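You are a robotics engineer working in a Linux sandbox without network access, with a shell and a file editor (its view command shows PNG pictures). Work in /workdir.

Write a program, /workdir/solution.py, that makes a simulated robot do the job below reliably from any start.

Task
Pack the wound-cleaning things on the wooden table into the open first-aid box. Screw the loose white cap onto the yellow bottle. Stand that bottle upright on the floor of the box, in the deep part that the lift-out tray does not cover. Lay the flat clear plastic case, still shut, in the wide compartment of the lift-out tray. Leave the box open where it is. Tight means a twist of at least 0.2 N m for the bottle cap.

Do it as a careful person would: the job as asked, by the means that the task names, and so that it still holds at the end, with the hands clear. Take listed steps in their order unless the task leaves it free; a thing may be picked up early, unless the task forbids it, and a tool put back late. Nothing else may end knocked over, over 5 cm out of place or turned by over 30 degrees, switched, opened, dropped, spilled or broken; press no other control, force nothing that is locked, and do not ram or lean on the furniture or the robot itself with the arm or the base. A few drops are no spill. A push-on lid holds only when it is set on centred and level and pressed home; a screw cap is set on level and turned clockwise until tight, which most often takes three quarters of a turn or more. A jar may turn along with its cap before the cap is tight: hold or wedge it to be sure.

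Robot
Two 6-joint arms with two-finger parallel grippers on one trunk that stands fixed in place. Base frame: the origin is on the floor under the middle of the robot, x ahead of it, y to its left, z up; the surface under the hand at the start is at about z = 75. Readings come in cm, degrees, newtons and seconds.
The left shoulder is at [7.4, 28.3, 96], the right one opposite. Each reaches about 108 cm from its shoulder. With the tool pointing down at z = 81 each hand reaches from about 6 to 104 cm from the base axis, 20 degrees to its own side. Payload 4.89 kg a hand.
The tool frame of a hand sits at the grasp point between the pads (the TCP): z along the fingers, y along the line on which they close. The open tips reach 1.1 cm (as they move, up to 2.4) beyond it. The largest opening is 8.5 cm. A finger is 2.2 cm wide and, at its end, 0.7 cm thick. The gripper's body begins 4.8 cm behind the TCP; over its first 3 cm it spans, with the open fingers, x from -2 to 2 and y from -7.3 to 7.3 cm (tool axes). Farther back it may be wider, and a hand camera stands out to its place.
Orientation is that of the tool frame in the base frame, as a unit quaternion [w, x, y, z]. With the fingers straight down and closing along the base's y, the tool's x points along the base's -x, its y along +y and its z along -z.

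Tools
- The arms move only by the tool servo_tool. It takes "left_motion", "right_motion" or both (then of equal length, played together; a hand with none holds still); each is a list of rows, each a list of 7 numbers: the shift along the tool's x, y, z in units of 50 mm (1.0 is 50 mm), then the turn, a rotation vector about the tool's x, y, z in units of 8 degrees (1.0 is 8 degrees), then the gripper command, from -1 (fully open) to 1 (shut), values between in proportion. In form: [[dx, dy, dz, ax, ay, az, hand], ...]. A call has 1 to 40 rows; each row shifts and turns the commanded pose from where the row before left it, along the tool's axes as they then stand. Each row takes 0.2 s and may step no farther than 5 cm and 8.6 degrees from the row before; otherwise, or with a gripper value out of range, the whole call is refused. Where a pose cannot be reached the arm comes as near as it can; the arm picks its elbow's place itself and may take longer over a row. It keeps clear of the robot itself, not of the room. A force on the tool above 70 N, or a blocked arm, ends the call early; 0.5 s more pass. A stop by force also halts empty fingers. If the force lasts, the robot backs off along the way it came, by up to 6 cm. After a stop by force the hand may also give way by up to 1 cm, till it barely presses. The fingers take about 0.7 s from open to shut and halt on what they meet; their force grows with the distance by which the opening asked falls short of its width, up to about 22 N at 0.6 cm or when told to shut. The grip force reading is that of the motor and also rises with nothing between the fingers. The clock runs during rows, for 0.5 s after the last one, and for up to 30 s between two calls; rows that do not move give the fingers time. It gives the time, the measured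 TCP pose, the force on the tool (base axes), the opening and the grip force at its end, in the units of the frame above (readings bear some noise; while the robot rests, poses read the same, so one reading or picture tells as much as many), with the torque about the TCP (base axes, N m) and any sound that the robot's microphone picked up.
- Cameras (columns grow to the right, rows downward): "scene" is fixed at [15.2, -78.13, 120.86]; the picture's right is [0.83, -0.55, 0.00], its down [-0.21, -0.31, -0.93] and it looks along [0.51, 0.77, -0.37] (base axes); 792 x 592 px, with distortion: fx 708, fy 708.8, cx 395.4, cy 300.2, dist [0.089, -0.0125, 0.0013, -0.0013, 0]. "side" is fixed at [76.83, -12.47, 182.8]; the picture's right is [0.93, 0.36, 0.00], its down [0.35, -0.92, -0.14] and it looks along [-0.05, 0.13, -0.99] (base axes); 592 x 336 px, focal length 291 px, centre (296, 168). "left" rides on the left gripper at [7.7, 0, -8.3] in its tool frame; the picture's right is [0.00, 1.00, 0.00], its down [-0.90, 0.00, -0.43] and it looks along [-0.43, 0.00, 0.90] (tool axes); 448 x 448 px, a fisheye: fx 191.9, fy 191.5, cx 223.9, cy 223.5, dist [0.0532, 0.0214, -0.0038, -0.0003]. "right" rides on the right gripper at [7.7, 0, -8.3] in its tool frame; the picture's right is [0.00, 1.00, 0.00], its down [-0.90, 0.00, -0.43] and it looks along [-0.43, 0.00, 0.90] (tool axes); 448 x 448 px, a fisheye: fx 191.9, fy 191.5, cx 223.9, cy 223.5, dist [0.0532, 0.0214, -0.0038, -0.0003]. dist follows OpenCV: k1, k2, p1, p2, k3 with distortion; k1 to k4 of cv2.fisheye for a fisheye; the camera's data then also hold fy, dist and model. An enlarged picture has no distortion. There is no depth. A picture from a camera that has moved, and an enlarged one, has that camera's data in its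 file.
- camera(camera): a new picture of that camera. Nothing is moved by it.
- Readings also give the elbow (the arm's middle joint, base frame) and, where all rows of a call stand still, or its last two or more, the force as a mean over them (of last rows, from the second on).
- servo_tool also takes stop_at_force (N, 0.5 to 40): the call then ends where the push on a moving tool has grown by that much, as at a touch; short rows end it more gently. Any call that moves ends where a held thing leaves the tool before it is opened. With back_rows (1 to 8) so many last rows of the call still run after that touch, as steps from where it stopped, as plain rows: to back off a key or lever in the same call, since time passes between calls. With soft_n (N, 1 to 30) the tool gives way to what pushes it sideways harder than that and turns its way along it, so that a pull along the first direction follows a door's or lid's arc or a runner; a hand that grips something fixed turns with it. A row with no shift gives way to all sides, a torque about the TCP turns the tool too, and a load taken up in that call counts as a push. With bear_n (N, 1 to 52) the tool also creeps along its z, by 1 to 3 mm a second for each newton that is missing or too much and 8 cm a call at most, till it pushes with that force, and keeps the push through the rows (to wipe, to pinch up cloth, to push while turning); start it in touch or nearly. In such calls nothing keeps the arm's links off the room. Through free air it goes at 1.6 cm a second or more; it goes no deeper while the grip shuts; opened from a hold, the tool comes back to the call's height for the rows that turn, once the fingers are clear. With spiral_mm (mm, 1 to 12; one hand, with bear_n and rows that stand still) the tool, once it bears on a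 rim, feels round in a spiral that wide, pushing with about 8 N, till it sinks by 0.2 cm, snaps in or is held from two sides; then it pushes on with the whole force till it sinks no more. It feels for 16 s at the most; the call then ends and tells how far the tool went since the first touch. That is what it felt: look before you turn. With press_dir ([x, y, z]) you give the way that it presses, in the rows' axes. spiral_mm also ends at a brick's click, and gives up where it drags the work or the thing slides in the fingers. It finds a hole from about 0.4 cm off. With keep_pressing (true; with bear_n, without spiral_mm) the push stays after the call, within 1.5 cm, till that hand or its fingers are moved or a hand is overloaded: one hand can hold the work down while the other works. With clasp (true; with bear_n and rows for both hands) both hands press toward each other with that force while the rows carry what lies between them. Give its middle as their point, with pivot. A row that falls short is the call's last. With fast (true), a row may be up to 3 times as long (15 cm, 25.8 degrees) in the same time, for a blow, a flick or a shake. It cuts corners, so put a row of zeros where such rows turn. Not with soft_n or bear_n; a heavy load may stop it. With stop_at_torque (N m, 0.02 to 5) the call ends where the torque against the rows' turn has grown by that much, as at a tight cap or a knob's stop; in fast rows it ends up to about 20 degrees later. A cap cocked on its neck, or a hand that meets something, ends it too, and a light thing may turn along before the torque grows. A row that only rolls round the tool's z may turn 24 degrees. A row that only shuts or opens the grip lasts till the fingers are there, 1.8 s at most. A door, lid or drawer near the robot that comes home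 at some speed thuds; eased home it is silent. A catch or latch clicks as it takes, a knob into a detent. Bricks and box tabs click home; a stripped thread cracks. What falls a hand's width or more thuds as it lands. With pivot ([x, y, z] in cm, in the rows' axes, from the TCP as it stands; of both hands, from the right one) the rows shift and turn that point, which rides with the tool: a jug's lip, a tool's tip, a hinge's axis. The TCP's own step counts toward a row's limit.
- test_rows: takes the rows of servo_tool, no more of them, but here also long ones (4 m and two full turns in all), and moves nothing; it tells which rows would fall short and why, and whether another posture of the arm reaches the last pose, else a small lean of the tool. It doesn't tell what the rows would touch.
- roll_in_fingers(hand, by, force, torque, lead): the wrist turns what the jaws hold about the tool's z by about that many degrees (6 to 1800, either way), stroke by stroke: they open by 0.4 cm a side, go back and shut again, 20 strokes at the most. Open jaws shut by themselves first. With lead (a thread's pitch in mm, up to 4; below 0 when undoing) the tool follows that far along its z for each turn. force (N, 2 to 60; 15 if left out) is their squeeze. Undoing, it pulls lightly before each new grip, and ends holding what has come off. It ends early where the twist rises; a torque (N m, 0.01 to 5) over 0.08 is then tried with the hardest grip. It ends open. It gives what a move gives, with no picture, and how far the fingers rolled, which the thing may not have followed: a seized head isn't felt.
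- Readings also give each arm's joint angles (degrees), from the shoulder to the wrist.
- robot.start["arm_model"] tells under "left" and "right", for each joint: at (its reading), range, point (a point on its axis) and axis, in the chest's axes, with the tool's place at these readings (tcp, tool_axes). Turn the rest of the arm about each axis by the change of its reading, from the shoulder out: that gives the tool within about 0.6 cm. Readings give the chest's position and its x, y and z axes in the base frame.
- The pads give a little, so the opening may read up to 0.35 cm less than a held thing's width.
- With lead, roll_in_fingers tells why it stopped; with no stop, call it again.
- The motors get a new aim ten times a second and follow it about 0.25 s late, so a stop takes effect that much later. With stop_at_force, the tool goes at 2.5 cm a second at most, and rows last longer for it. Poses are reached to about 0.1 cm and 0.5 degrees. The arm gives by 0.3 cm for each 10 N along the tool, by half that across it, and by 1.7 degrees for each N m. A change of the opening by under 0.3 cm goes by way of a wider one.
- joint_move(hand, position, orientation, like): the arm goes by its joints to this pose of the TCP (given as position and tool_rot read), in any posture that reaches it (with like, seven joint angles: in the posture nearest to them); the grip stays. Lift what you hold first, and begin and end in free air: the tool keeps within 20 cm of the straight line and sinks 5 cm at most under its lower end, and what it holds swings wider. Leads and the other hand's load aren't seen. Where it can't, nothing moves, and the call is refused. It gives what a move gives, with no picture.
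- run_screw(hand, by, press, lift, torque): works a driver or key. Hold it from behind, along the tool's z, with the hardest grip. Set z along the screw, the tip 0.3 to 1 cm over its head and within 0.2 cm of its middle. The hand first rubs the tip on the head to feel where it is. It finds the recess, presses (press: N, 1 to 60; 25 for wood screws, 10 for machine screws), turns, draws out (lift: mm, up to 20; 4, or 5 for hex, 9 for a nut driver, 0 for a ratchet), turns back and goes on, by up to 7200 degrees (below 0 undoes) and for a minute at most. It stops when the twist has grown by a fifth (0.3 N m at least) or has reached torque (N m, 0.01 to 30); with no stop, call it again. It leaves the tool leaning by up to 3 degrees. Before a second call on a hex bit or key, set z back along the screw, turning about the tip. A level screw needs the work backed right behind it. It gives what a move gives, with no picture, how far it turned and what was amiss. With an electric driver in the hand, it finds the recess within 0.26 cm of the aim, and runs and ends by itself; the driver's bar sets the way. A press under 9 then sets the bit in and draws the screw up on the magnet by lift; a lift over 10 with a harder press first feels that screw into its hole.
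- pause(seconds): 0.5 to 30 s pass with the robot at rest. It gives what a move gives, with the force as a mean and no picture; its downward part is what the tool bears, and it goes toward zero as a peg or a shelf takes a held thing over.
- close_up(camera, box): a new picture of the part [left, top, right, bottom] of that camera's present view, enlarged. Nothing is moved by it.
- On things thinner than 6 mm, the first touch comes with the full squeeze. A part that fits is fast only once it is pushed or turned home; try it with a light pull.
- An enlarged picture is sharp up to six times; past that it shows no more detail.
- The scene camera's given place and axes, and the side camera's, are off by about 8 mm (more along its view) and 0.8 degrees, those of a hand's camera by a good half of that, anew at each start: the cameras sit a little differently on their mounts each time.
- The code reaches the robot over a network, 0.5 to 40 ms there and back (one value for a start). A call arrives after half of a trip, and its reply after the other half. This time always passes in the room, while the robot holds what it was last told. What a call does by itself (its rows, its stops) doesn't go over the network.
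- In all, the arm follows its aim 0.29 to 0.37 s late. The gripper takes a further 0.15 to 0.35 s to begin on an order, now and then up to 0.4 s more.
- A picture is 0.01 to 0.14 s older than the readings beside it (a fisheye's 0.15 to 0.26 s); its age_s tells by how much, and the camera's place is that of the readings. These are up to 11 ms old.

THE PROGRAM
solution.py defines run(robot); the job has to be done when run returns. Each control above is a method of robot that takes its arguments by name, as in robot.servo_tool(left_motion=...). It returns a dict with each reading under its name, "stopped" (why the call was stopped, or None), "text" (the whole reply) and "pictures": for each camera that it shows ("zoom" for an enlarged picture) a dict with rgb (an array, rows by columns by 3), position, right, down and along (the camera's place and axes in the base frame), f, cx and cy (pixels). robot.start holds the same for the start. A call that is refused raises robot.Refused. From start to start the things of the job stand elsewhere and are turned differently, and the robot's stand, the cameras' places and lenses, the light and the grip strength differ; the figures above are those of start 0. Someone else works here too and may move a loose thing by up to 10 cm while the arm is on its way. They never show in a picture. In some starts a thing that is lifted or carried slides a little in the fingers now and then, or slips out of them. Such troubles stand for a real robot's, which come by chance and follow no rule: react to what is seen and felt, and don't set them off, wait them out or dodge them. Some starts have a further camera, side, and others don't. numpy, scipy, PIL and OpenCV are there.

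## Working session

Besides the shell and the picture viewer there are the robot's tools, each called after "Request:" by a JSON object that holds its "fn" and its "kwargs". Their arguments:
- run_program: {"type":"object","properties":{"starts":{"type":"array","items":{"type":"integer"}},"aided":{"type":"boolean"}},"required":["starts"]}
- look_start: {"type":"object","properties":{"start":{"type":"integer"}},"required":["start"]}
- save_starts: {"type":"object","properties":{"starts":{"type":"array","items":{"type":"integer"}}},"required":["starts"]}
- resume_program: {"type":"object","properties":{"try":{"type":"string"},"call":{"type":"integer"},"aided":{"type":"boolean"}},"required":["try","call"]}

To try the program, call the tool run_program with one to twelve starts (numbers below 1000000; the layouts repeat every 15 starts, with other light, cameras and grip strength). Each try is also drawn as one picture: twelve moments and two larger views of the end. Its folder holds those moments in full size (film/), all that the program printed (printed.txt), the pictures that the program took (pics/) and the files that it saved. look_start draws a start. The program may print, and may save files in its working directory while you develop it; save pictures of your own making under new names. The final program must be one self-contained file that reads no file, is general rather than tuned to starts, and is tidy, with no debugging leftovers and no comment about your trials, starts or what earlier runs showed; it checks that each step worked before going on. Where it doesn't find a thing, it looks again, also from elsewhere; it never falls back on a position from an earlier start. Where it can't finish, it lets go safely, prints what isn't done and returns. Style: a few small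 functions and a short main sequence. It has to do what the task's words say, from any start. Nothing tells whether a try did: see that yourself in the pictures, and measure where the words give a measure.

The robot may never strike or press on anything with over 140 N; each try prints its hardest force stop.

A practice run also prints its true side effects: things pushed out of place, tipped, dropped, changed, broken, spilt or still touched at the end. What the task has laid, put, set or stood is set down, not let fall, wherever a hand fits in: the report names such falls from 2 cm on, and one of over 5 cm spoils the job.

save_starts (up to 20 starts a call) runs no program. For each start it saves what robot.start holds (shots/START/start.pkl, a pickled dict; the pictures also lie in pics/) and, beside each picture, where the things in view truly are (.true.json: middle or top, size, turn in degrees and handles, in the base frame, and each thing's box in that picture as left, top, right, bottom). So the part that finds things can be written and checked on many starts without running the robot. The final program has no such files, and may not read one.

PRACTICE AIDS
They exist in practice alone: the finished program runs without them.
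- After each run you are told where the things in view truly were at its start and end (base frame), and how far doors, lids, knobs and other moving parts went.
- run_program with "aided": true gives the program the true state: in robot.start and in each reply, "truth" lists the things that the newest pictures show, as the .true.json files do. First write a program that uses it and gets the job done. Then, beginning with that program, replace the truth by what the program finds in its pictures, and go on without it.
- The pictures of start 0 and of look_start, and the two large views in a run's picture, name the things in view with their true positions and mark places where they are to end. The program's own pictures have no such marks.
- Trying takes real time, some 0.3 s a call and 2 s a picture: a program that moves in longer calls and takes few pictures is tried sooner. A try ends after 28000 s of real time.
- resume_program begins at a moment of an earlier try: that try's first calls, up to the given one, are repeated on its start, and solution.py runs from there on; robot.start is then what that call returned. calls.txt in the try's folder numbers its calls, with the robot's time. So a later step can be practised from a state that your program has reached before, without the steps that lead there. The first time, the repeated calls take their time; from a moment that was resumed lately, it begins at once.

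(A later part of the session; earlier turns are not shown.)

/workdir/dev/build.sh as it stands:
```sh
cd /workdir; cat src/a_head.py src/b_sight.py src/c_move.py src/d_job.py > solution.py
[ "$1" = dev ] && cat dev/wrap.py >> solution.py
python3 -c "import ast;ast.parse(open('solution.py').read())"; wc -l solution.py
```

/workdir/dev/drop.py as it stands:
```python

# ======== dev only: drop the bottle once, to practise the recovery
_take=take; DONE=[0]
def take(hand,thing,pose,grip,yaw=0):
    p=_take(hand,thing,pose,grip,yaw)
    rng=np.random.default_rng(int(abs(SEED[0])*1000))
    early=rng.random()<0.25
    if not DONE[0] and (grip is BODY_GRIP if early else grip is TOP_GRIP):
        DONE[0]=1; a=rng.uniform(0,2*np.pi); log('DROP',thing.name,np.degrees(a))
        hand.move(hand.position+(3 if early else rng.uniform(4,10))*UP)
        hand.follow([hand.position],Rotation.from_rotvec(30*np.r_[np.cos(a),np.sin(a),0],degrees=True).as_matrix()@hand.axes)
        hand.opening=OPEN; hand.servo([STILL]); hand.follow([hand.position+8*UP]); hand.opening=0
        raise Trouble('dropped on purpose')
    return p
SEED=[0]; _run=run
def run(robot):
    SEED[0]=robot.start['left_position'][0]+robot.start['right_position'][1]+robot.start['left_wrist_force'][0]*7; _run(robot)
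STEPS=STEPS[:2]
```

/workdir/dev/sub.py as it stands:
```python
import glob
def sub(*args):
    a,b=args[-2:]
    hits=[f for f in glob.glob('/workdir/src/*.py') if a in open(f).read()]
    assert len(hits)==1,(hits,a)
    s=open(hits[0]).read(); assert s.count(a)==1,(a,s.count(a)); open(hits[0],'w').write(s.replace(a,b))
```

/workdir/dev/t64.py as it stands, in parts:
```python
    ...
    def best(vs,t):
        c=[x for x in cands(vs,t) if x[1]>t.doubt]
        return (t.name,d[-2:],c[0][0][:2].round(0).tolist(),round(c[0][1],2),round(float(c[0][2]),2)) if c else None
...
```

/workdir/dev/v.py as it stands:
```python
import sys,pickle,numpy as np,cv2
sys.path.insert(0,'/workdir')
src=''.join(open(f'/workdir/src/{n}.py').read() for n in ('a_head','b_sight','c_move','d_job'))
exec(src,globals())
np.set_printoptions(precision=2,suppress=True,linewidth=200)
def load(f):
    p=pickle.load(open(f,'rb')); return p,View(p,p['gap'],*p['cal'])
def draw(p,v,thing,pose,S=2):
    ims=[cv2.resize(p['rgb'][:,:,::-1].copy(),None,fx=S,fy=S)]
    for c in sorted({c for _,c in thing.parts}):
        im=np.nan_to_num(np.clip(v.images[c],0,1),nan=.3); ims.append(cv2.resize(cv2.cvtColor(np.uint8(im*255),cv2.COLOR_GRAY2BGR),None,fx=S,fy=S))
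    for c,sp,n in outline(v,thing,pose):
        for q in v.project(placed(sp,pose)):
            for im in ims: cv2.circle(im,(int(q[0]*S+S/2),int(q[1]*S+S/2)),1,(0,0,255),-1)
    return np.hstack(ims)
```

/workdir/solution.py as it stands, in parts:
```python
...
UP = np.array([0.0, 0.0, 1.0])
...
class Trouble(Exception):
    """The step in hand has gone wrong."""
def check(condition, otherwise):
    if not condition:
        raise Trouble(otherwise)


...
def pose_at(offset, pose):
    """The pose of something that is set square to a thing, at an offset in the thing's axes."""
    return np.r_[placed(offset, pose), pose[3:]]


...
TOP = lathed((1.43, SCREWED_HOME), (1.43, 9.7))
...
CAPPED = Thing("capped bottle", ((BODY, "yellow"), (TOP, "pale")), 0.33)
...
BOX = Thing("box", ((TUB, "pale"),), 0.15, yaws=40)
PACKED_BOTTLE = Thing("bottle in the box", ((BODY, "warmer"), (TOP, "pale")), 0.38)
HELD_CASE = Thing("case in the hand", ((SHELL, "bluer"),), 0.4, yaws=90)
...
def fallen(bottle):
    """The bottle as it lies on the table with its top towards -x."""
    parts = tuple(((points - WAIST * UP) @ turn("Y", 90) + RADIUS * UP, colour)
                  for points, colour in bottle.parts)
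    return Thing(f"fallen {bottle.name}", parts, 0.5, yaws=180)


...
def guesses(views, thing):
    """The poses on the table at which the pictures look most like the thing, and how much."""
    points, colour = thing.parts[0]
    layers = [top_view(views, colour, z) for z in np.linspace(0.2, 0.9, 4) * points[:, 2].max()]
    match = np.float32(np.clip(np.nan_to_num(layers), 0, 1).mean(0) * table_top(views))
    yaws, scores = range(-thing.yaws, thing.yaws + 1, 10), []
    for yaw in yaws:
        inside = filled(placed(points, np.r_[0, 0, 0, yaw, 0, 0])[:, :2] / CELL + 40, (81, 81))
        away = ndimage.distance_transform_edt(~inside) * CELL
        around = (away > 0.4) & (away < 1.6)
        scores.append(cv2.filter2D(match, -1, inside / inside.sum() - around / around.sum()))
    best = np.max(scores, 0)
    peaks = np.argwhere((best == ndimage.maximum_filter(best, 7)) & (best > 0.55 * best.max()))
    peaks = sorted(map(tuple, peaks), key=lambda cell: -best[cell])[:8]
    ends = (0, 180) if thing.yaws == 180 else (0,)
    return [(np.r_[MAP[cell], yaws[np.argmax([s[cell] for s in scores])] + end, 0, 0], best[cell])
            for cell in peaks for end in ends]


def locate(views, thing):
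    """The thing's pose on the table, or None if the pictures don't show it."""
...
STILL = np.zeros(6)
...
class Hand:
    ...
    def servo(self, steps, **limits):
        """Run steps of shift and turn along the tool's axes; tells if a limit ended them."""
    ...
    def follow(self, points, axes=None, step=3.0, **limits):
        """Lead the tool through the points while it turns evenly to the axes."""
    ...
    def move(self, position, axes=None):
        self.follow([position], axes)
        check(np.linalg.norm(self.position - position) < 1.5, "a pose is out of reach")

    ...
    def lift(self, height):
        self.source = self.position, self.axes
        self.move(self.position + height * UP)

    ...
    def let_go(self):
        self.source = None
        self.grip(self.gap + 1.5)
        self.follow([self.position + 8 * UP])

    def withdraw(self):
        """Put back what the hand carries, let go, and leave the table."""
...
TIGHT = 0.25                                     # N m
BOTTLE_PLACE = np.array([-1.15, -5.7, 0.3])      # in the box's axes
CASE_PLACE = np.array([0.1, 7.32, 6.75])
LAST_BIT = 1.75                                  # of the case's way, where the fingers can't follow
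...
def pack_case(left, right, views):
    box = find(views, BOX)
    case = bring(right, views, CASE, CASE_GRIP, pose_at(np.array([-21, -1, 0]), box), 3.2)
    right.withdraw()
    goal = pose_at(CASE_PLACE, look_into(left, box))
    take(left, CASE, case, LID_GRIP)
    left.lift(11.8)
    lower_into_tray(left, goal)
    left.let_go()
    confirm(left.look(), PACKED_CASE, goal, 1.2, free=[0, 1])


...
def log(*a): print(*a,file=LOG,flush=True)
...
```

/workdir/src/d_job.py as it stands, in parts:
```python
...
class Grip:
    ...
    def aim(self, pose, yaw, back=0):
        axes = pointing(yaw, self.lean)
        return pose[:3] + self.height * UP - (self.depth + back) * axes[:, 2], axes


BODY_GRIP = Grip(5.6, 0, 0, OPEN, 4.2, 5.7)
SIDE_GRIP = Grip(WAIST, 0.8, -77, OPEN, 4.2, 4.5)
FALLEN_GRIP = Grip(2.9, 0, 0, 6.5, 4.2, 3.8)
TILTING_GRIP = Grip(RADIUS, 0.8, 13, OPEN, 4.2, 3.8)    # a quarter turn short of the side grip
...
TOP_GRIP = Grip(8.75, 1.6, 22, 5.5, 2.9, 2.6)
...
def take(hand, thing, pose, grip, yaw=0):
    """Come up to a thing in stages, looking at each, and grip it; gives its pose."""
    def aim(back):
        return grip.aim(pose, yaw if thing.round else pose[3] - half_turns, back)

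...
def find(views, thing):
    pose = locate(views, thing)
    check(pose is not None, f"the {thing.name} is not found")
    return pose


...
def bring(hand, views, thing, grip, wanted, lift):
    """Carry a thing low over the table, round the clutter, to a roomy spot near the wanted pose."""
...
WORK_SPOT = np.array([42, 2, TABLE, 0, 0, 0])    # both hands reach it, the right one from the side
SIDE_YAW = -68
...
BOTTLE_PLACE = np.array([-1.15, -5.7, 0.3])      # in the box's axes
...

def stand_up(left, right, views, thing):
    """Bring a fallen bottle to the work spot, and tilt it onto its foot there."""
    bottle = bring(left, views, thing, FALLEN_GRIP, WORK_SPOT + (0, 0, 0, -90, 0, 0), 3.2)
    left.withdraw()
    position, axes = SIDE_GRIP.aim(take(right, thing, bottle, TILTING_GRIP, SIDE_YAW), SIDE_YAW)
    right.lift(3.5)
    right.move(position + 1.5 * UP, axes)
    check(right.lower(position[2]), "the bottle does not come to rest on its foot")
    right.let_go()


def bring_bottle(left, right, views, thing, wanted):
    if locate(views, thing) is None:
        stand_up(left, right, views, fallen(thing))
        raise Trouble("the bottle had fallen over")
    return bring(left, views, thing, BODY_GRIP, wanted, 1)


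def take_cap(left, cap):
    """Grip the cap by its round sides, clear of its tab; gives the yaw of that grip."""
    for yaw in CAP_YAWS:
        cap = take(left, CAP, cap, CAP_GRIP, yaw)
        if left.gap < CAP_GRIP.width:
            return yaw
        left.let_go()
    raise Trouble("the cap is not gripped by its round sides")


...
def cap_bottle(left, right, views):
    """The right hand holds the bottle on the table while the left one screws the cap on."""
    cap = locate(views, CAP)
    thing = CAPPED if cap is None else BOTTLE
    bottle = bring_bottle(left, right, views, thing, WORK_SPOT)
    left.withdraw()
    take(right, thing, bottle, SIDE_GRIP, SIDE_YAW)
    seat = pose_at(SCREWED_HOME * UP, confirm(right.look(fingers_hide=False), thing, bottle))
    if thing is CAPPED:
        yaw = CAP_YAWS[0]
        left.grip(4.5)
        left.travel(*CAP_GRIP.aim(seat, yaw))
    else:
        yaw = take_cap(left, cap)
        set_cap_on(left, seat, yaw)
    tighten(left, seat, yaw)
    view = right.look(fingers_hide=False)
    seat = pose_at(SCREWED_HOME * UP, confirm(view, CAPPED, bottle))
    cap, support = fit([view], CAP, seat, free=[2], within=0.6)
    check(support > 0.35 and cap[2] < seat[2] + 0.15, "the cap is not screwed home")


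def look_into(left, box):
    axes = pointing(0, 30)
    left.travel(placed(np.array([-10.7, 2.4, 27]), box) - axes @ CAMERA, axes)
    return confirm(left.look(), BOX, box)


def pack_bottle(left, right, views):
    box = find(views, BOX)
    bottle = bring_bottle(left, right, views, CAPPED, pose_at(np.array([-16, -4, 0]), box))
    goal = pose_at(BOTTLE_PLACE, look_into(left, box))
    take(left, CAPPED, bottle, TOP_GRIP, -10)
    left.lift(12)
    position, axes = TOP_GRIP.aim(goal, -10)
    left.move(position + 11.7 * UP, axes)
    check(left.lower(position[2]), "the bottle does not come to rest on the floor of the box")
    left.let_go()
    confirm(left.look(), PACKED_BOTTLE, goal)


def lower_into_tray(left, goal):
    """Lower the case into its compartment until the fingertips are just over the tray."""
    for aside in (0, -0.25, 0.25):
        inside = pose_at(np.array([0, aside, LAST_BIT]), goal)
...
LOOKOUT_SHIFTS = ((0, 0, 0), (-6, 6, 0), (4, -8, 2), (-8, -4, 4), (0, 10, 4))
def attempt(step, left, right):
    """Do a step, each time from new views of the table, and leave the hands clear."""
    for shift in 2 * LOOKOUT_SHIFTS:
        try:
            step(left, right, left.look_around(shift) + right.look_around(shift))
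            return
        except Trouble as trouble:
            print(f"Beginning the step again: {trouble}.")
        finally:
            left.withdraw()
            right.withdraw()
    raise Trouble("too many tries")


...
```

```bash
cd /workdir; python3 - <<'E'
exec(open('/workdir/dev/sub.py').read())
sub('''    peaks = np.argwhere((best == ndimage.maximum_filter(best, 7)) & (best > 0.55 * best.max()))
''','''    least = max(0.55 * best.max(), 0.25)
    peaks = np.argwhere((best == ndimage.maximum_filter(best, 7)) & (best > least))
''')
sub('for shift in 2 * LOOKOUT_SHIFTS','for shift in 3 * LOOKOUT_SHIFTS')
s=open('/workdir/src/d_job.py').read()
old=s[s.index('def stand_up('):s.index('def take_cap(')]
sub(old,'''def stand_up_if_fallen(left, right, views, upright):
    """Bring a bottle that lies on the table to the work spot, and tilt it onto its foot there."""
    thing = fallen(upright)
    if locate(views, upright) is not None or locate(views, thing) is None:
        return
    bottle = bring(left, views, thing, FALLEN_GRIP, WORK_SPOT + (0, 0, 0, -90, 0, 0), 3.2)
    left.withdraw()
    position, axes = SIDE_GRIP.aim(take(right, thing, bottle, TILTING_GRIP, SIDE_YAW), SIDE_YAW)
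    right.lift(3.5)
    right.move(position + 1.5 * UP, axes)
    check(right.lower(position[2]), "the bottle does not come to rest on its foot")
    right.let_go()
    raise Trouble("the bottle had to be stood up")


''')
sub('    bottle = bring_bottle(left, right, views, thing, WORK_SPOT)\n','''    stand_up_if_fallen(left, right, views, thing)
    bottle = bring(left, views, thing, BODY_GRIP, WORK_SPOT, 1)
''')
s=open('/workdir/src/d_job.py').read()
old=s[s.index('def pack_bottle('):s.index('    check(left.lower(position[2]), "the bottle does not come to rest on the floor')]
sub(old,'''def pack_bottle(left, right, views):
    box = find(views, BOX)
    stand_up_if_fallen(left, right, views, CAPPED)
    bottle = locate(views, CAPPED)
    if bottle is not None:
        bottle = bring(left, views, CAPPED, BODY_GRIP, pose_at(np.array([-16, -4, 0]), box), 1)
    goal = pose_at(BOTTLE_PLACE, look_into(left, box))
    if bottle is None:    # it may have slipped into the box
        take(left, PACKED_BOTTLE, goal, TOP_GRIP, -10)
        left.lift(1.5)
    else:
        take(left, CAPPED, bottle, TOP_GRIP, -10)
        left.lift(12)
    position, axes = TOP_GRIP.aim(goal, -10)
    left.move(np.r_[position[:2], left.position[2]], axes)
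''')
E
cat > dev/drop2.py <<'E'

# ======== dev only: drop the bottle once over the well, to practise the recovery
_lower=Hand.lower; DONE=[0]
def lower(self,z):
    if not DONE[0] and self.side=='left' and self.position[2]>z+9:
        DONE[0]=1; rng=np.random.default_rng(int(abs(self.position.sum())*1000))
        a=rng.uniform(0,2*np.pi); log('DROP')
        self.follow([self.position-rng.uniform(0,3)*UP],Rotation.from_rotvec(rng.uniform(0,8)*np.r_[np.cos(a),np.sin(a),0],degrees=True).as_matrix()@self.axes)
        self.opening=4; self.servo([STILL]); self.source=None; self.opening=0
        raise Trouble('dropped on purpose')
    return _lower(self,z)
Hand.lower=lower
STEPS=STEPS[:2]; LOOKOUT_SHIFTS=LOOKOUT_SHIFTS[:1]
E
sh dev/build.sh dev; cat dev/drop2.py >> solution.py; sed -i 's/for shift in 3 \* LOOKOUT_SHIFTS/for shift in 4 * LOOKOUT_SHIFTS/' solution.py
```

```text
788 solution.py
```

Request:
{"fn": "run_program", "kwargs": {"starts": [42,43,47,49,53,54], "aided": true}}

```text
start 42: the program ran to its end; ended at 579 s after 319 calls; force stops 0; side effects: none; picture: runs/023_start42/film.png
truly, at the start (base frame, cm): antiseptic bottle middle [63.2, 2.4, 79.7], turned 1.0 degrees; first-aid box well top [95.6, 3.3, 75.3], turned -89.0 degrees; clear plastic case middle [69.0, -46.3, 76.1], turned -163.0 degrees; wide tray well top [95.3, 16.4, 81.8], turned -89.0 degrees; bottle cap middle [67.0, 17.9, 75.9], turned -90.0 degrees; alcohol swab sachet middle [69.6, -32.3, 75.2]; iodine swab sachet middle [72.0, -28.1, 75.8]; alcohol swab sachet middle [72.5, -27.5, 75.2]; paper scrap middle [72.8, -18.3, 75.4]; long wrapped bandage middle [66.6, -6.6, 76.2]; clear case lid middle [69.0, -46.4, 77.8], turned to -0.0 degrees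 (shut 0.0, open 95.0)
truly, at the end (base frame, cm): antiseptic bottle middle [92.3, 0.5, 80.3], turned -5.0 degrees; first-aid box well top [95.6, 3.3, 75.3], turned -89.0 degrees; clear plastic case middle [69.0, -46.3, 76.1], turned -163.0 degrees; wide tray well top [95.3, 16.3, 81.8], turned -89.0 degrees; clear case lid middle [69.0, -46.4, 77.8], turned to -0.0 degrees (shut 0.0, open 95.0); alcohol swab sachet middle [69.6, -32.3, 75.2]; iodine swab sachet middle [72.0, -28.1, 75.8]; alcohol swab sachet middle [72.5, -27.5, 75.2]; paper scrap middle [72.8, -18.3, 75.4]; long gauze roll middle [81.9, 29.0, 76.3]; short wrapped bandage middle [82.1, -20.5, 76.3]; long wrapped bandage middle [66.6, -6.6, 76.2]
truly, parts that move: clear case lid turns from 0 (shut) to 95 (open) degrees: -0 at the start, -0 to -0 on the way, -0 at the end; first-aid box lid turns from 0 (shut) to 90 (open) degrees: 96.8 at the start, 96.8 to 96.9 on the way, 96.9 at the end; red latch turns from 0 (shut) to 70 (open) degrees: 70.1 at the start, 70.1 to 70.1 on the way, 70.1 at the end; red carry handle turns from 0 (shut) to 90 (open) degrees: 0.4 at the start, 0.4 to 0.5 on the way, 0.5 at the end
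The cap is tight at 0.33 N m.
Beginning the step again: dropped on purpose.
Beginning the step again: the bottle in the box is not seen where it should be.
Beginning the step again: the bottle in the box is not seen where it should be.
Beginning the step again: the bottle in the box is not seen where it should be.
Stopped (too many tries). Not done: standing the bottle in the box.

start 43: the program ran to its end; ended at 702 s after 378 calls; force stops 0; side effects: antiseptic bottle tipped; antiseptic bottle was dropped, not set down; picture: runs/023_start43/film.png
truly, at the start (base frame, cm): antiseptic bottle middle [72.2, -1.7, 79.7], turned -111.0 degrees; first-aid box well top [90.6, 3.3, 75.3], turned -89.0 degrees; clear plastic case middle [73.4, -42.5, 76.1], turned -157.0 degrees; wide tray well top [90.3, 16.4, 81.8], turned -89.0 degrees; iodine swab sachet middle [67.0, -28.1, 75.8]; alcohol swab sachet middle [67.5, -27.5, 75.2]; alcohol swab sachet middle [64.6, -32.3, 75.2]; paper scrap middle [67.8, -18.3, 75.4]; long gauze roll middle [76.9, 29.0, 76.3]; short wrapped bandage middle [77.1, -20.5, 76.3]; clear case lid middle [73.4, -42.6, 77.8], turned to -0.0 degrees (shut 0.0, open 95.0); bottle cap middle [62.0, 17.9, 75.9], turned -90.0 degrees; bottle cap middle [90.4, -17.9, 85.7], turned -140.0 degrees; short gauze roll middle [80.2, 24.2, 76.4]; torn foil wrapper middle [71.2, -11.9, 75.3]; plaster tape roll middle [84.7, 30.0, 76.2], turned 132.0 degrees
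truly, at the end (base frame, cm): antiseptic bottle middle [74.1, -3.8, 77.1], turned 150.0 degrees; first-aid box well top [90.6, 3.3, 75.3], turned -89.0 degrees; clear plastic case middle [73.4, -42.5, 76.1], turned -157.0 degrees; wide tray well top [90.3, 16.4, 81.8], turned -89.0 degrees; alcohol swab sachet middle [64.6, -32.3, 75.2]; clear case lid middle [73.4, -42.6, 77.8], turned to -0.0 degrees (shut 0.0, open 95.0); iodine swab sachet middle [67.0, -28.1, 75.8]; alcohol swab sachet middle [67.5, -27.5, 75.2]; paper scrap middle [67.8, -18.3, 75.4]; long gauze roll middle [76.9, 29.0, 76.3]; short wrapped bandage middle [77.1, -20.5, 76.3]; torn foil wrapper middle [71.2, -11.9, 75.3]; short gauze roll middle [80.2, 24.2, 76.4]; long wrapped bandage middle [61.2, -6.7, 76.2]; plaster tape roll middle [84.7, 30.0, 76.2], turned 132.0 degrees
truly, parts that move: clear case lid turns from 0 (shut) to 95 (open) degrees: -0 at the start, -0 to -0 on the way, -0 at the end; red latch turns from 0 (shut) to 70 (open) degrees: 70.1 at the start, 70.1 to 70.1 on the way, 70.1 at the end; first-aid box lid turns from 0 (shut) to 90 (open) degrees: 96.8 at the start, 96.8 to 96.8 on the way, 96.8 at the end; red carry handle turns from 0 (shut) to 90 (open) degrees: 0.4 at the start, 0.4 to 0.4 on the way, 0.4 at the end
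Beginning the step again: the bottle was set down on the way.
The cap is tight at 0.34 N m.
Beginning the step again: the thing has slipped from the fingers.
Beginning the step again: the fallen capped bottle is not seen where it should be.
Beginning the step again: the fallen capped bottle is not seen where it should be.
Beginning the step again: the fallen capped bottle is not seen where it should be.
Stopped (too many tries). Not done: standing the bottle in the box.

start 47: the program ran to its end; ended at 447 s after 245 calls; force stops 0; side effects: none; picture: runs/023_start47/film.png
truly, at the start (base frame, cm): antiseptic bottle middle [66.5, 31.5, 79.7], turned -134.0 degrees; first-aid box well top [90.6, 8.3, 75.3], turned -89.0 degrees; clear plastic case middle [57.7, -15.5, 76.1], turned -83.0 degrees; wide tray well top [90.3, 21.4, 81.8], turned -89.0 degrees; clear case lid middle [57.8, -15.5, 77.8], turned to -0.0 degrees (shut 0.0, open 95.0); paper scrap middle [67.8, -13.3, 75.4]; long wrapped bandage middle [61.6, -1.6, 76.2]; torn foil wrapper middle [71.2, -6.9, 75.3]; iodine swab sachet middle [67.0, -23.1, 75.8]; alcohol swab sachet middle [67.5, -22.5, 75.2]; short wrapped bandage middle [77.1, -15.5, 76.3]; torn paper sleeve middle [74.1, -3.6, 75.4]; alcohol swab sachet middle [64.6, -27.3, 75.2]; bottle cap middle [90.4, -12.9, 85.7], turned -140.0 degrees; alcohol bottle middle [90.4, -12.9, 80.6], turned -140.0 degrees; paper scrap middle [83.7, 0.4, 75.3]
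truly, at the end (base frame, cm): antiseptic bottle middle [88.7, 8.1, 80.0], turned -143.0 degrees; first-aid box well top [90.6, 8.2, 75.3], turned -89.0 degrees; clear plastic case middle [57.7, -15.5, 76.1], turned -83.0 degrees; wide tray well top [90.3, 21.2, 81.7], turned -89.0 degrees; alcohol swab sachet middle [64.6, -27.3, 75.2]; iodine swab sachet middle [67.0, -23.1, 75.8]; alcohol swab sachet middle [67.5, -22.5, 75.2]; clear case lid middle [57.8, -15.5, 77.8], turned to -0.0 degrees (shut 0.0, open 95.0); long gauze roll middle [76.9, 34.0, 76.3]; paper scrap middle [67.8, -13.3, 75.4]; short gauze roll middle [80.2, 29.2, 76.4]; short wrapped bandage middle [77.1, -15.5, 76.3]; plaster tape roll middle [84.7, 35.0, 76.2], turned 132.0 degrees; plaster tape roll middle [85.4, 30.8, 76.2], turned 132.0 degrees
truly, parts that move: clear case lid turns from 0 (shut) to 95 (open) degrees: -0 at the start, -0 to -0 on the way, -0 at the end; red latch turns from 0 (shut) to 70 (open) degrees: 70.1 at the start, 70 to 70.1 on the way, 70 at the end; first-aid box lid turns from 0 (shut) to 90 (open) degrees: 96.8 at the start, 96.8 to 96.9 on the way, 96.9 at the end; red carry handle turns from 0 (shut) to 90 (open) degrees: 0.4 at the start, 0.4 to 0.5 on the way, 0.5 at the end
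The cap is tight at 0.33 N m.
Beginning the step again: dropped on purpose.
The job is done.

start 49: the program ran to its end; ended at 574 s after 319 calls; force stops 0; side effects: antiseptic bottle was dropped, not set down; picture: runs/023_start49/film.png
truly, at the start (base frame, cm): antiseptic bottle middle [50.7, 28.8, 79.7], turned 147.0 degrees; first-aid box well top [85.6, 8.3, 75.3], turned -89.0 degrees; clear plastic case middle [76.3, -28.7, 76.1], turned 154.0 degrees; wide tray well top [85.3, 21.4, 81.8], turned -89.0 degrees; long wrapped bandage middle [56.6, -1.6, 76.2]; paper scrap middle [62.8, -13.3, 75.4]; torn foil wrapper middle [66.2, -6.9, 75.3]; long gauze roll middle [71.9, 34.0, 76.3]; torn paper sleeve middle [69.1, -3.6, 75.4]; iodine swab sachet middle [62.0, -23.1, 75.8]; short wrapped bandage middle [72.1, -15.5, 76.3]; alcohol swab sachet middle [62.5, -22.5, 75.2]; bottle cap middle [85.4, -12.9, 85.7], turned -140.0 degrees; short gauze roll middle [75.2, 29.2, 76.4]; plaster tape roll middle [79.7, 35.0, 76.2], turned 132.0 degrees; plaster tape roll middle [80.4, 30.8, 76.2], turned 132.0 degrees
truly, at the end (base frame, cm): antiseptic bottle middle [84.3, 7.9, 80.0], turned 139.0 degrees; first-aid box well top [85.6, 8.3, 75.3], turned -89.0 degrees; clear plastic case middle [76.3, -28.7, 76.1], turned 154.0 degrees; wide tray well top [85.3, 21.3, 81.8], turned -89.0 degrees; alcohol swab sachet middle [59.6, -27.3, 75.2]; iodine swab sachet middle [62.0, -23.1, 75.8]; alcohol swab sachet middle [62.5, -22.5, 75.2]; long gauze roll middle [71.9, 34.0, 76.3]; clear case lid middle [76.3, -28.8, 77.8], turned to -0.0 degrees (shut 0.0, open 95.0); short gauze roll middle [75.2, 29.2, 76.4]; paper scrap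 middle [62.8, -13.3, 75.4]; plaster tape roll middle [79.7, 35.0, 76.2], turned 132.0 degrees; short wrapped bandage middle [72.1, -15.5, 76.3]; plaster tape roll middle [80.4, 30.8, 76.2], turned 132.0 degrees; cough syrup carton middle [87.1, -42.0, 77.1], turned -90.0 degrees; bottle cap middle [85.4, -12.9, 85.7], turned -140.0 degrees
truly, parts that move: clear case lid turns from 0 (shut) to 95 (open) degrees: -0 at the start, -0 to -0 on the way, -0 at the end; red latch turns from 0 (shut) to 70 (open) degrees: 70.1 at the start, 70.1 to 70.1 on the way, 70.1 at the end; first-aid box lid turns from 0 (shut) to 90 (open) degrees: 96.8 at the start, 96.8 to 96.9 on the way, 96.9 at the end; red carry handle turns from 0 (shut) to 90 (open) degrees: 0.4 at the start, 0.4 to 0.5 on the way, 0.5 at the end
The cap is tight at 0.39 N m.
Beginning the step again: dropped on purpose.
Beginning the step again: the bottle in the box is not seen where it should be.
Beginning the step again: the bottle in the box is not seen where it should be.
Beginning the step again: the bottle in the box is not seen where it should be.
Stopped (too many tries). Not done: standing the bottle in the box.

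start 53: the program ran to its end; ended at 586 s after 320 calls; force stops 0; side effects: antiseptic bottle was dropped, not set down; picture: runs/023_start53/film.png
truly, at the start (base frame, cm): antiseptic bottle middle [54.5, 19.3, 79.7], turned 174.0 degrees; first-aid box well top [90.6, 8.3, 75.3], turned -89.0 degrees; clear plastic case middle [64.2, -35.2, 76.1], turned 139.0 degrees; wide tray well top [90.3, 21.4, 81.8], turned -89.0 degrees; iodine swab sachet middle [67.0, -23.1, 75.8]; alcohol swab sachet middle [67.5, -22.5, 75.2]; clear case lid middle [64.2, -35.2, 77.8], turned to -0.0 degrees (shut 0.0, open 95.0); alcohol swab sachet middle [64.6, -27.3, 75.2]; paper scrap middle [67.8, -13.3, 75.4]; short wrapped bandage middle [77.1, -15.5, 76.3]; bottle cap middle [90.4, -12.9, 85.7], turned -140.0 degrees; torn foil wrapper middle [71.2, -6.9, 75.3]; alcohol bottle middle [90.4, -12.9, 80.6], turned -140.0 degrees; torn paper sleeve middle [74.1, -3.6, 75.4]; long wrapped bandage middle [61.6, -1.6, 76.2]; long gauze roll middle [76.9, 34.0, 76.3]
truly, at the end (base frame, cm): antiseptic bottle middle [86.4, 6.5, 80.2], turned 162.0 degrees; first-aid box well top [90.5, 8.2, 75.3], turned -89.0 degrees; clear plastic case middle [64.2, -35.2, 76.1], turned 139.0 degrees; wide tray well top [90.3, 21.3, 81.8], turned -89.0 degrees; clear case lid middle [64.2, -35.2, 77.8], turned to -0.0 degrees (shut 0.0, open 95.0); alcohol swab sachet middle [64.6, -27.3, 75.2]; iodine swab sachet middle [67.0, -23.1, 75.8]; alcohol swab sachet middle [67.5, -22.5, 75.2]; long gauze roll middle [76.9, 34.0, 76.3]; paper scrap middle [67.8, -13.3, 75.4]; short gauze roll middle [80.2, 29.2, 76.4]; short wrapped bandage middle [77.1, -15.5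, 76.3]; plaster tape roll middle [84.7, 35.0, 76.2], turned 132.0 degrees; plaster tape roll middle [85.4, 30.8, 76.2], turned 132.0 degrees
truly, parts that move: clear case lid turns from 0 (shut) to 95 (open) degrees: -0 at the start, -0 to -0 on the way, -0 at the end; red latch turns from 0 (shut) to 70 (open) degrees: 70.1 at the start, 70 to 70.1 on the way, 70 at the end; first-aid box lid turns from 0 (shut) to 90 (open) degrees: 96.8 at the start, 96.8 to 97.4 on the way, 97.4 at the end; red carry handle turns from 0 (shut) to 90 (open) degrees: 0.4 at the start, 0.4 to 0.5 on the way, 0.5 at the end
The cap is tight at 0.38 N m.
Beginning the step again: dropped on purpose.
Beginning the step again: the bottle in the box is not seen where it should be.
Beginning the step again: the bottle in the box is not seen where it should be.
Beginning the step again: the bottle in the box is not seen where it should be.
Stopped (too many tries). Not done: standing the bottle in the box.

start 54: the program ran to its end; ended at 626 s after 332 calls; force stops 0; side effects: antiseptic bottle was dropped, not set down; picture: runs/023_start54/film.png
truly, at the start (base frame, cm): antiseptic bottle middle [61.0, 36.6, 79.7], turned 146.0 degrees; first-aid box well top [85.6, 13.3, 75.3], turned -89.0 degrees; clear plastic case middle [74.6, -22.3, 76.1], turned 111.0 degrees; wide tray well top [85.3, 26.4, 81.8], turned -89.0 degrees; long wrapped bandage middle [56.7, 3.4, 76.2]; paper scrap middle [62.8, -8.3, 75.4]; torn foil wrapper middle [66.2, -1.9, 75.3]; torn paper sleeve middle [69.1, 1.4, 75.4]; iodine swab sachet middle [62.0, -18.1, 75.8]; short wrapped bandage middle [72.1, -10.5, 76.3]; alcohol swab sachet middle [62.5, -17.5, 75.2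]; bottle cap middle [85.4, -7.9, 85.7], turned -140.0 degrees; bottle cap middle [57.0, 27.9, 75.9], turned -90.0 degrees; alcohol swab sachet middle [59.6, -22.3, 75.2]; long gauze roll middle [71.9, 39.0, 76.3]; paper scrap middle [78.7, 5.4, 75.3]
truly, at the end (base frame, cm): antiseptic bottle middle [84.2, 12.7, 80.0], turned 134.0 degrees; first-aid box well top [85.5, 13.2, 75.3], turned -89.0 degrees; clear plastic case middle [74.6, -22.3, 76.1], turned 111.0 degrees; wide tray well top [85.3, 26.3, 81.8], turned -89.0 degrees; alcohol swab sachet middle [59.6, -22.3, 75.2]; long gauze roll middle [71.9, 39.0, 76.3]; iodine swab sachet middle [62.0, -18.1, 75.8]; short gauze roll middle [75.2, 34.2, 76.4]; clear case lid middle [74.5, -22.3, 77.8], turned to -0.0 degrees (shut 0.0, open 95.0); alcohol swab sachet middle [62.5, -17.5, 75.2]; plaster tape roll middle [79.7, 40.0, 76.2], turned 132.0 degrees; plaster tape roll middle [80.4, 35.8, 76.2], turned 132.0 degrees; cough syrup carton middle [87.1, -37.0, 77.1], turned -90.0 degrees; paper scrap middle [62.8, -8.3, 75.4]; lift-out tray middle [85.3, 24.3, 83.1], turned -89.0 degrees; short wrapped bandage middle [72.1, -10.5, 76.3]
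truly, parts that move: clear case lid turns from 0 (shut) to 95 (open) degrees: -0 at the start, -0 to -0 on the way, -0 at the end; red latch turns from 0 (shut) to 70 (open) degrees: 70.1 at the start, 70.1 to 70.1 on the way, 70.1 at the end; first-aid box lid turns from 0 (shut) to 90 (open) degrees: 96.8 at the start, 96.8 to 97.1 on the way, 97.1 at the end; red carry handle turns from 0 (shut) to 90 (open) degrees: 0.4 at the start, 0.4 to 0.5 on the way, 0.5 at the end; carton flap turns from 0 (shut) to 88 (open) degrees: -0 at the start, -0 to -0 on the way, -0 at the end
The cap is tight at 0.39 N m.
Beginning the step again: dropped on purpose.
Beginning the step again: the bottle in the box is not seen where it should be.
Beginning the step again: the bottle in the box is not seen where it should be.
Beginning the step again: the bottle in the box is not seen where it should be.
Stopped (too many tries). Not done: standing the bottle in the box.
```

```bash
cd /workdir; for s in 43 42 47 49 53 54; do echo == $s; grep -E "FIT.*(fallen|in the box)" runs/023_start$s/log.txt | head -4 | sed -E 's/ +/ /g; s/ 0\. 0\. \]/]/' | cut -c1-130; done; python3 - <<'E'
exec(open('/workdir/dev/v.py').read())
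import re,glob
rows=[]
for s,th,k in ((43,fallen(CAPPED),-1),(49,PACKED_BOTTLE,-1),(53,PACKED_BOTTLE,-1)):
    L=[l for l in open(f'runs/023_start{s}/log.txt') if 'FIT' in l and th.name+' x1 ' in l]
    l=L[k]; n=int(re.search(r'FIT#(\d+)',l)[1]); pose=np.array(re.search(r'\[(.*?)\]',l)[1].split(),float)
    p,v=load(glob.glob(f'runs/023_start{s}/{n:03d}_*.pkl')[0])
    im=draw(p,v,th,pose,S=2); W=896
    rows.append(np.hstack([im[330:670,j*W+240:j*W+656] for j in range(3)]))
cv2.imwrite('dev/o.png',np.vstack(rows))
E
```

```text
== 43
 FIT#61 fallen capped bottle x10 [74.02 -3.41 75. 62.27] sup 0.63 d1.72 bottle[74.1, -3.8] z74.6 y150 t90
 FIT#61 fallen capped bottle x10 [74.02 -3.41 75. 62.27] sup 0.63 d1.72 bottle[74.1, -3.8] z74.6 y150 t90
 FIT#62 fallen capped bottle x1 [74.34 -3.33 75. 60.13] sup 0.64 d0.33 bottle[74.1, -3.8] z74.6 y150 t90
 FIT#63 fallen capped bottle x1 [74.26 -3.49 75. 61.35] sup 0.57 d0.18 bottle[74.1, -3.8] z74.6 y150 t90
== 42
 FIT#50 bottle in the box x1 [94.66 1.25 75.3 0.09] sup 0.15 d2.00 bottle[92.3, 0.5] z74.7 y-5 t29
 FIT#62 bottle in the box x1 [94.67 1.03 75.3 0.44] sup 0.18 d2.20 bottle[92.3, 0.5] z74.7 y-5 t29
 FIT#74 bottle in the box x1 [94.62 1.17 75.3 0.17] sup 0.17 d2.06 bottle[92.3, 0.5] z74.7 y-5 t29
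== 47
 FIT#50 bottle in the box x1 [89.45 8.11 75.3 -1.19] sup 0.47 d0.78 bottle[89.7, 8.1] z75.3 y-143 t0
 FIT#51 bottle in the box x1 [89.52 8.11 75.3 -1.19] sup 0.43 d0.07 bottle[89.7, 8.1] z75.3 y-143 t0
 FIT#52 bottle in the box x1 [89.52 8.13 75.3 -1.19] sup 0.39 d0.02 bottle[89.7, 8.1] z75.3 y-143 t0
 FIT#53 bottle in the box x1 [88.48 8.09 75.3 -1.19] sup 0.57 d0.19 bottle[88.7, 8.1] z75.3 y-143 t0
== 49
 FIT#50 bottle in the box x1 [84.43 8.02 75.3 0.58] sup 0.32 d0.58 bottle[84.3, 7.9] z75.3 y139 t0
 FIT#62 bottle in the box x1 [84.34 8.01 75.3 0.36] sup 0.32 d0.49 bottle[84.3, 7.9] z75.3 y139 t0
 FIT#74 bottle in the box x1 [84.41 8.03 75.3 0.88] sup 0.33 d0.57 bottle[84.3, 7.9] z75.3 y139 t0
== 53
 FIT#50 bottle in the box x1 [88.73 8.04 75.3 0.84] sup 0.21 d0.41 bottle[86.4, 6.5] z74.6 y162 t36
 FIT#62 bottle in the box x1 [88.63 8.04 75.3 0.8] sup 0.18 d0.44 bottle[86.4, 6.5] z74.6 y162 t36
 FIT#74 bottle in the box x1 [88.88 6.96 75.3 0.9] sup 0.17 d1.13 bottle[86.4, 6.5] z74.6 y162 t36
== 54
 FIT#50 bottle in the box x1 [83.86 12.82 75.3 0.8] sup 0.52 d0.39 bottle[84.2, 12.7] z75.3 y134 t0
 FIT#51 bottle in the box x1 [83.76 12.8 75.3 0.8] sup 0.36 d0.10 bottle[84.2, 12.7] z75.3 y134 t0
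 FIT#63 bottle in the box x1 [83.86 12.8 75.3 0.78] sup 0.52 d0.44 bottle[84.2, 12.7] z75.3 y134 t0
 FIT#64 bottle in the box x1 [83.79 12.82 75.3 0.78] sup 0.37 d0.06 bottle[84.2, 12.7] z75.3 y134 t0
```

View /workdir/dev/o.png

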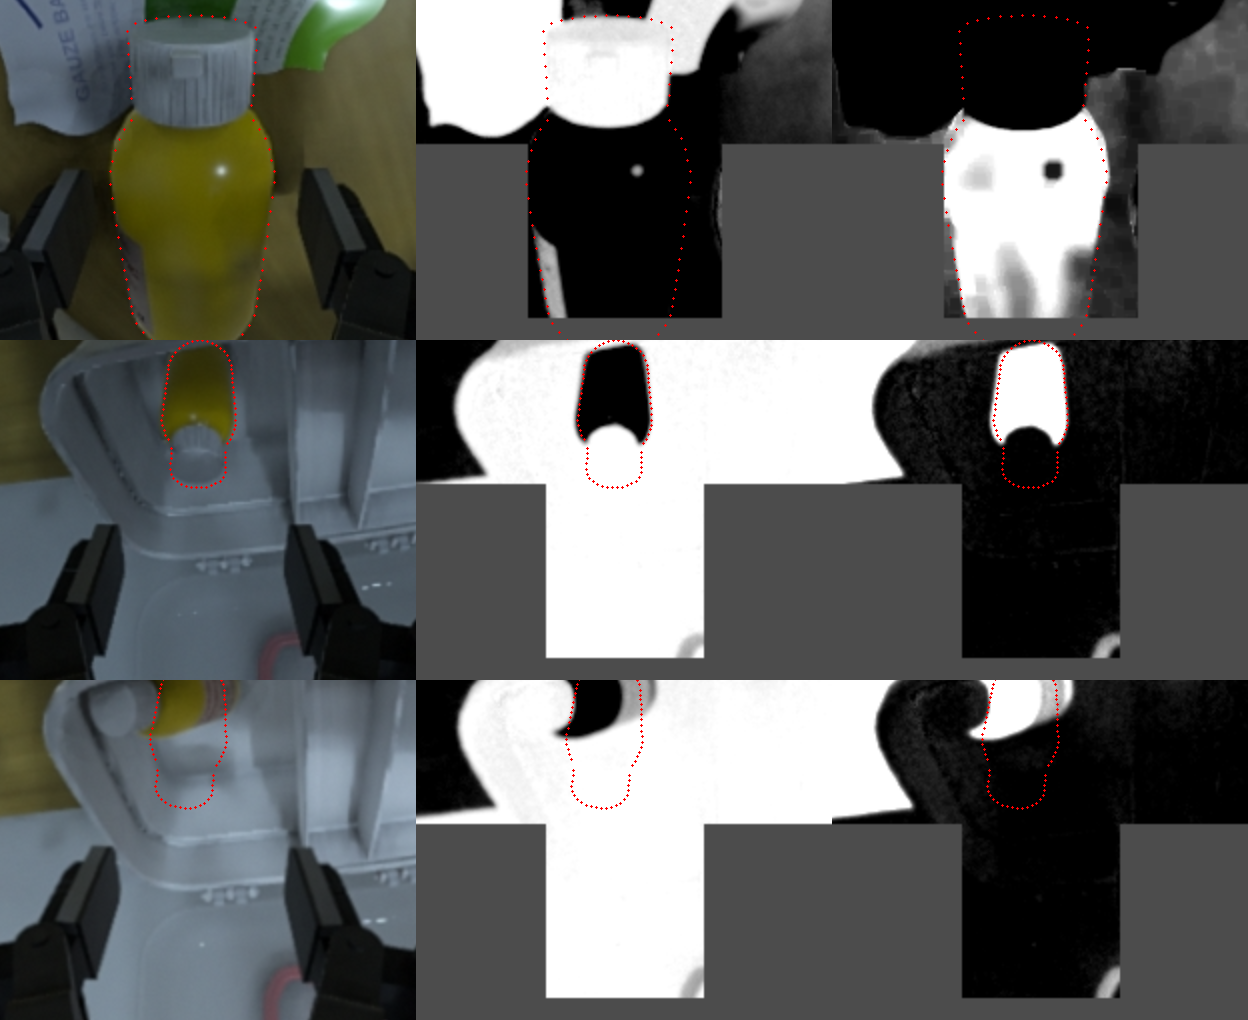

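```bash
cd /workdir; grep -E "FIT.*fallen.* x1 " runs/023_start43/log.txt | sed -E 's/.*sup/sup/' | cut -c1-15 | tr '\n' ' '; echo; echo "final confirm supports:"; grep -h "FIT.*bottle in the box" runs/01[67]_*/log.txt runs/022_*/log.txt | sed -E 's/.*sup ([0-9.]+).*/\1/' | sort | tr '\n' ' '; python3 - <<'E'
exec(open('/workdir/dev/sub.py').read())
sub('parts, 0.5, yaws=180)','parts, 0.4, yaws=180)')
sub('(TOP, "pale")), 0.38)','(TOP, "pale")), 0.27)')
sub('''BOTTLE_PLACE = np.array([-1.15, -5.7, 0.3])      # in the box's axes
''','''BEFORE_BOX = np.array([-21, -1, 0])              # this and the two places are in the box's axes
BOTTLE_PLACE = np.array([-1.15, -5.7, 0.3])
''')
sub('pose_at(np.array([-16, -4, 0]), box)','pose_at(BEFORE_BOX, box)')
sub('pose_at(np.array([-21, -1, 0]), box)','pose_at(BEFORE_BOX, box)')
E
python3 - <<'E'
s=open('/workdir/dev/drop.py').read()
s=s.replace("early=rng.random()<0.25","early=rng.random()<0.2").replace("(3 if early else rng.uniform(4,10))","(5 if early else rng.uniform(6,11))").replace("30*np.r_","(55 if early else 42)*np.r_")
open('/workdir/dev/drop.py','w').write(s)
E
sh dev/build.sh dev; cat dev/drop.py dev/drop2.py >> solution.py; sed -i 's/for shift in 3 \* LOOKOUT_SHIFTS/for shift in 8 * LOOKOUT_SHIFTS/; s/LOOKOUT_SHIFTS=LOOKOUT_SHIFTS\[:1\]/LOOKOUT_SHIFTS=LOOKOUT_SHIFTS[:1]/' solution.py; python3 - <<'E'
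s=open('/workdir/solution.py').read()
i=s.index('# ======== dev only: drop the bottle once over the well')
s=s[:i]+s[i:].replace('DONE','DONE2')
open('/workdir/solution.py','w').write(s)
E
tail -5 solution.py
```

```text
sup 0.64 d0.33  sup 0.57 d0.18  sup 0.46 d0.05  sup 0.60 d0.33  sup 0.51 d0.21  sup 0.50 d0.11  sup 0.63 d0.28  sup 0.51 d0.16  sup 0.46 d0.06  
final confirm supports:
0.51 0.52 0.53 0.54 0.54 0.55 0.55 0.55 0.55 0.55 0.57 0.57 0.57 0.57 0.57 0.57 0.57 0.57 0.57 0.58 0.58 0.58 0.58 0.58 0.59 789 solution.py
        self.opening=4; self.servo([STILL]); self.source=None; self.opening=0
        raise Trouble('dropped on purpose')
    return _lower(self,z)
Hand.lower=lower
STEPS=STEPS[:2]; LOOKOUT_SHIFTS=LOOKOUT_SHIFTS[:1]
```

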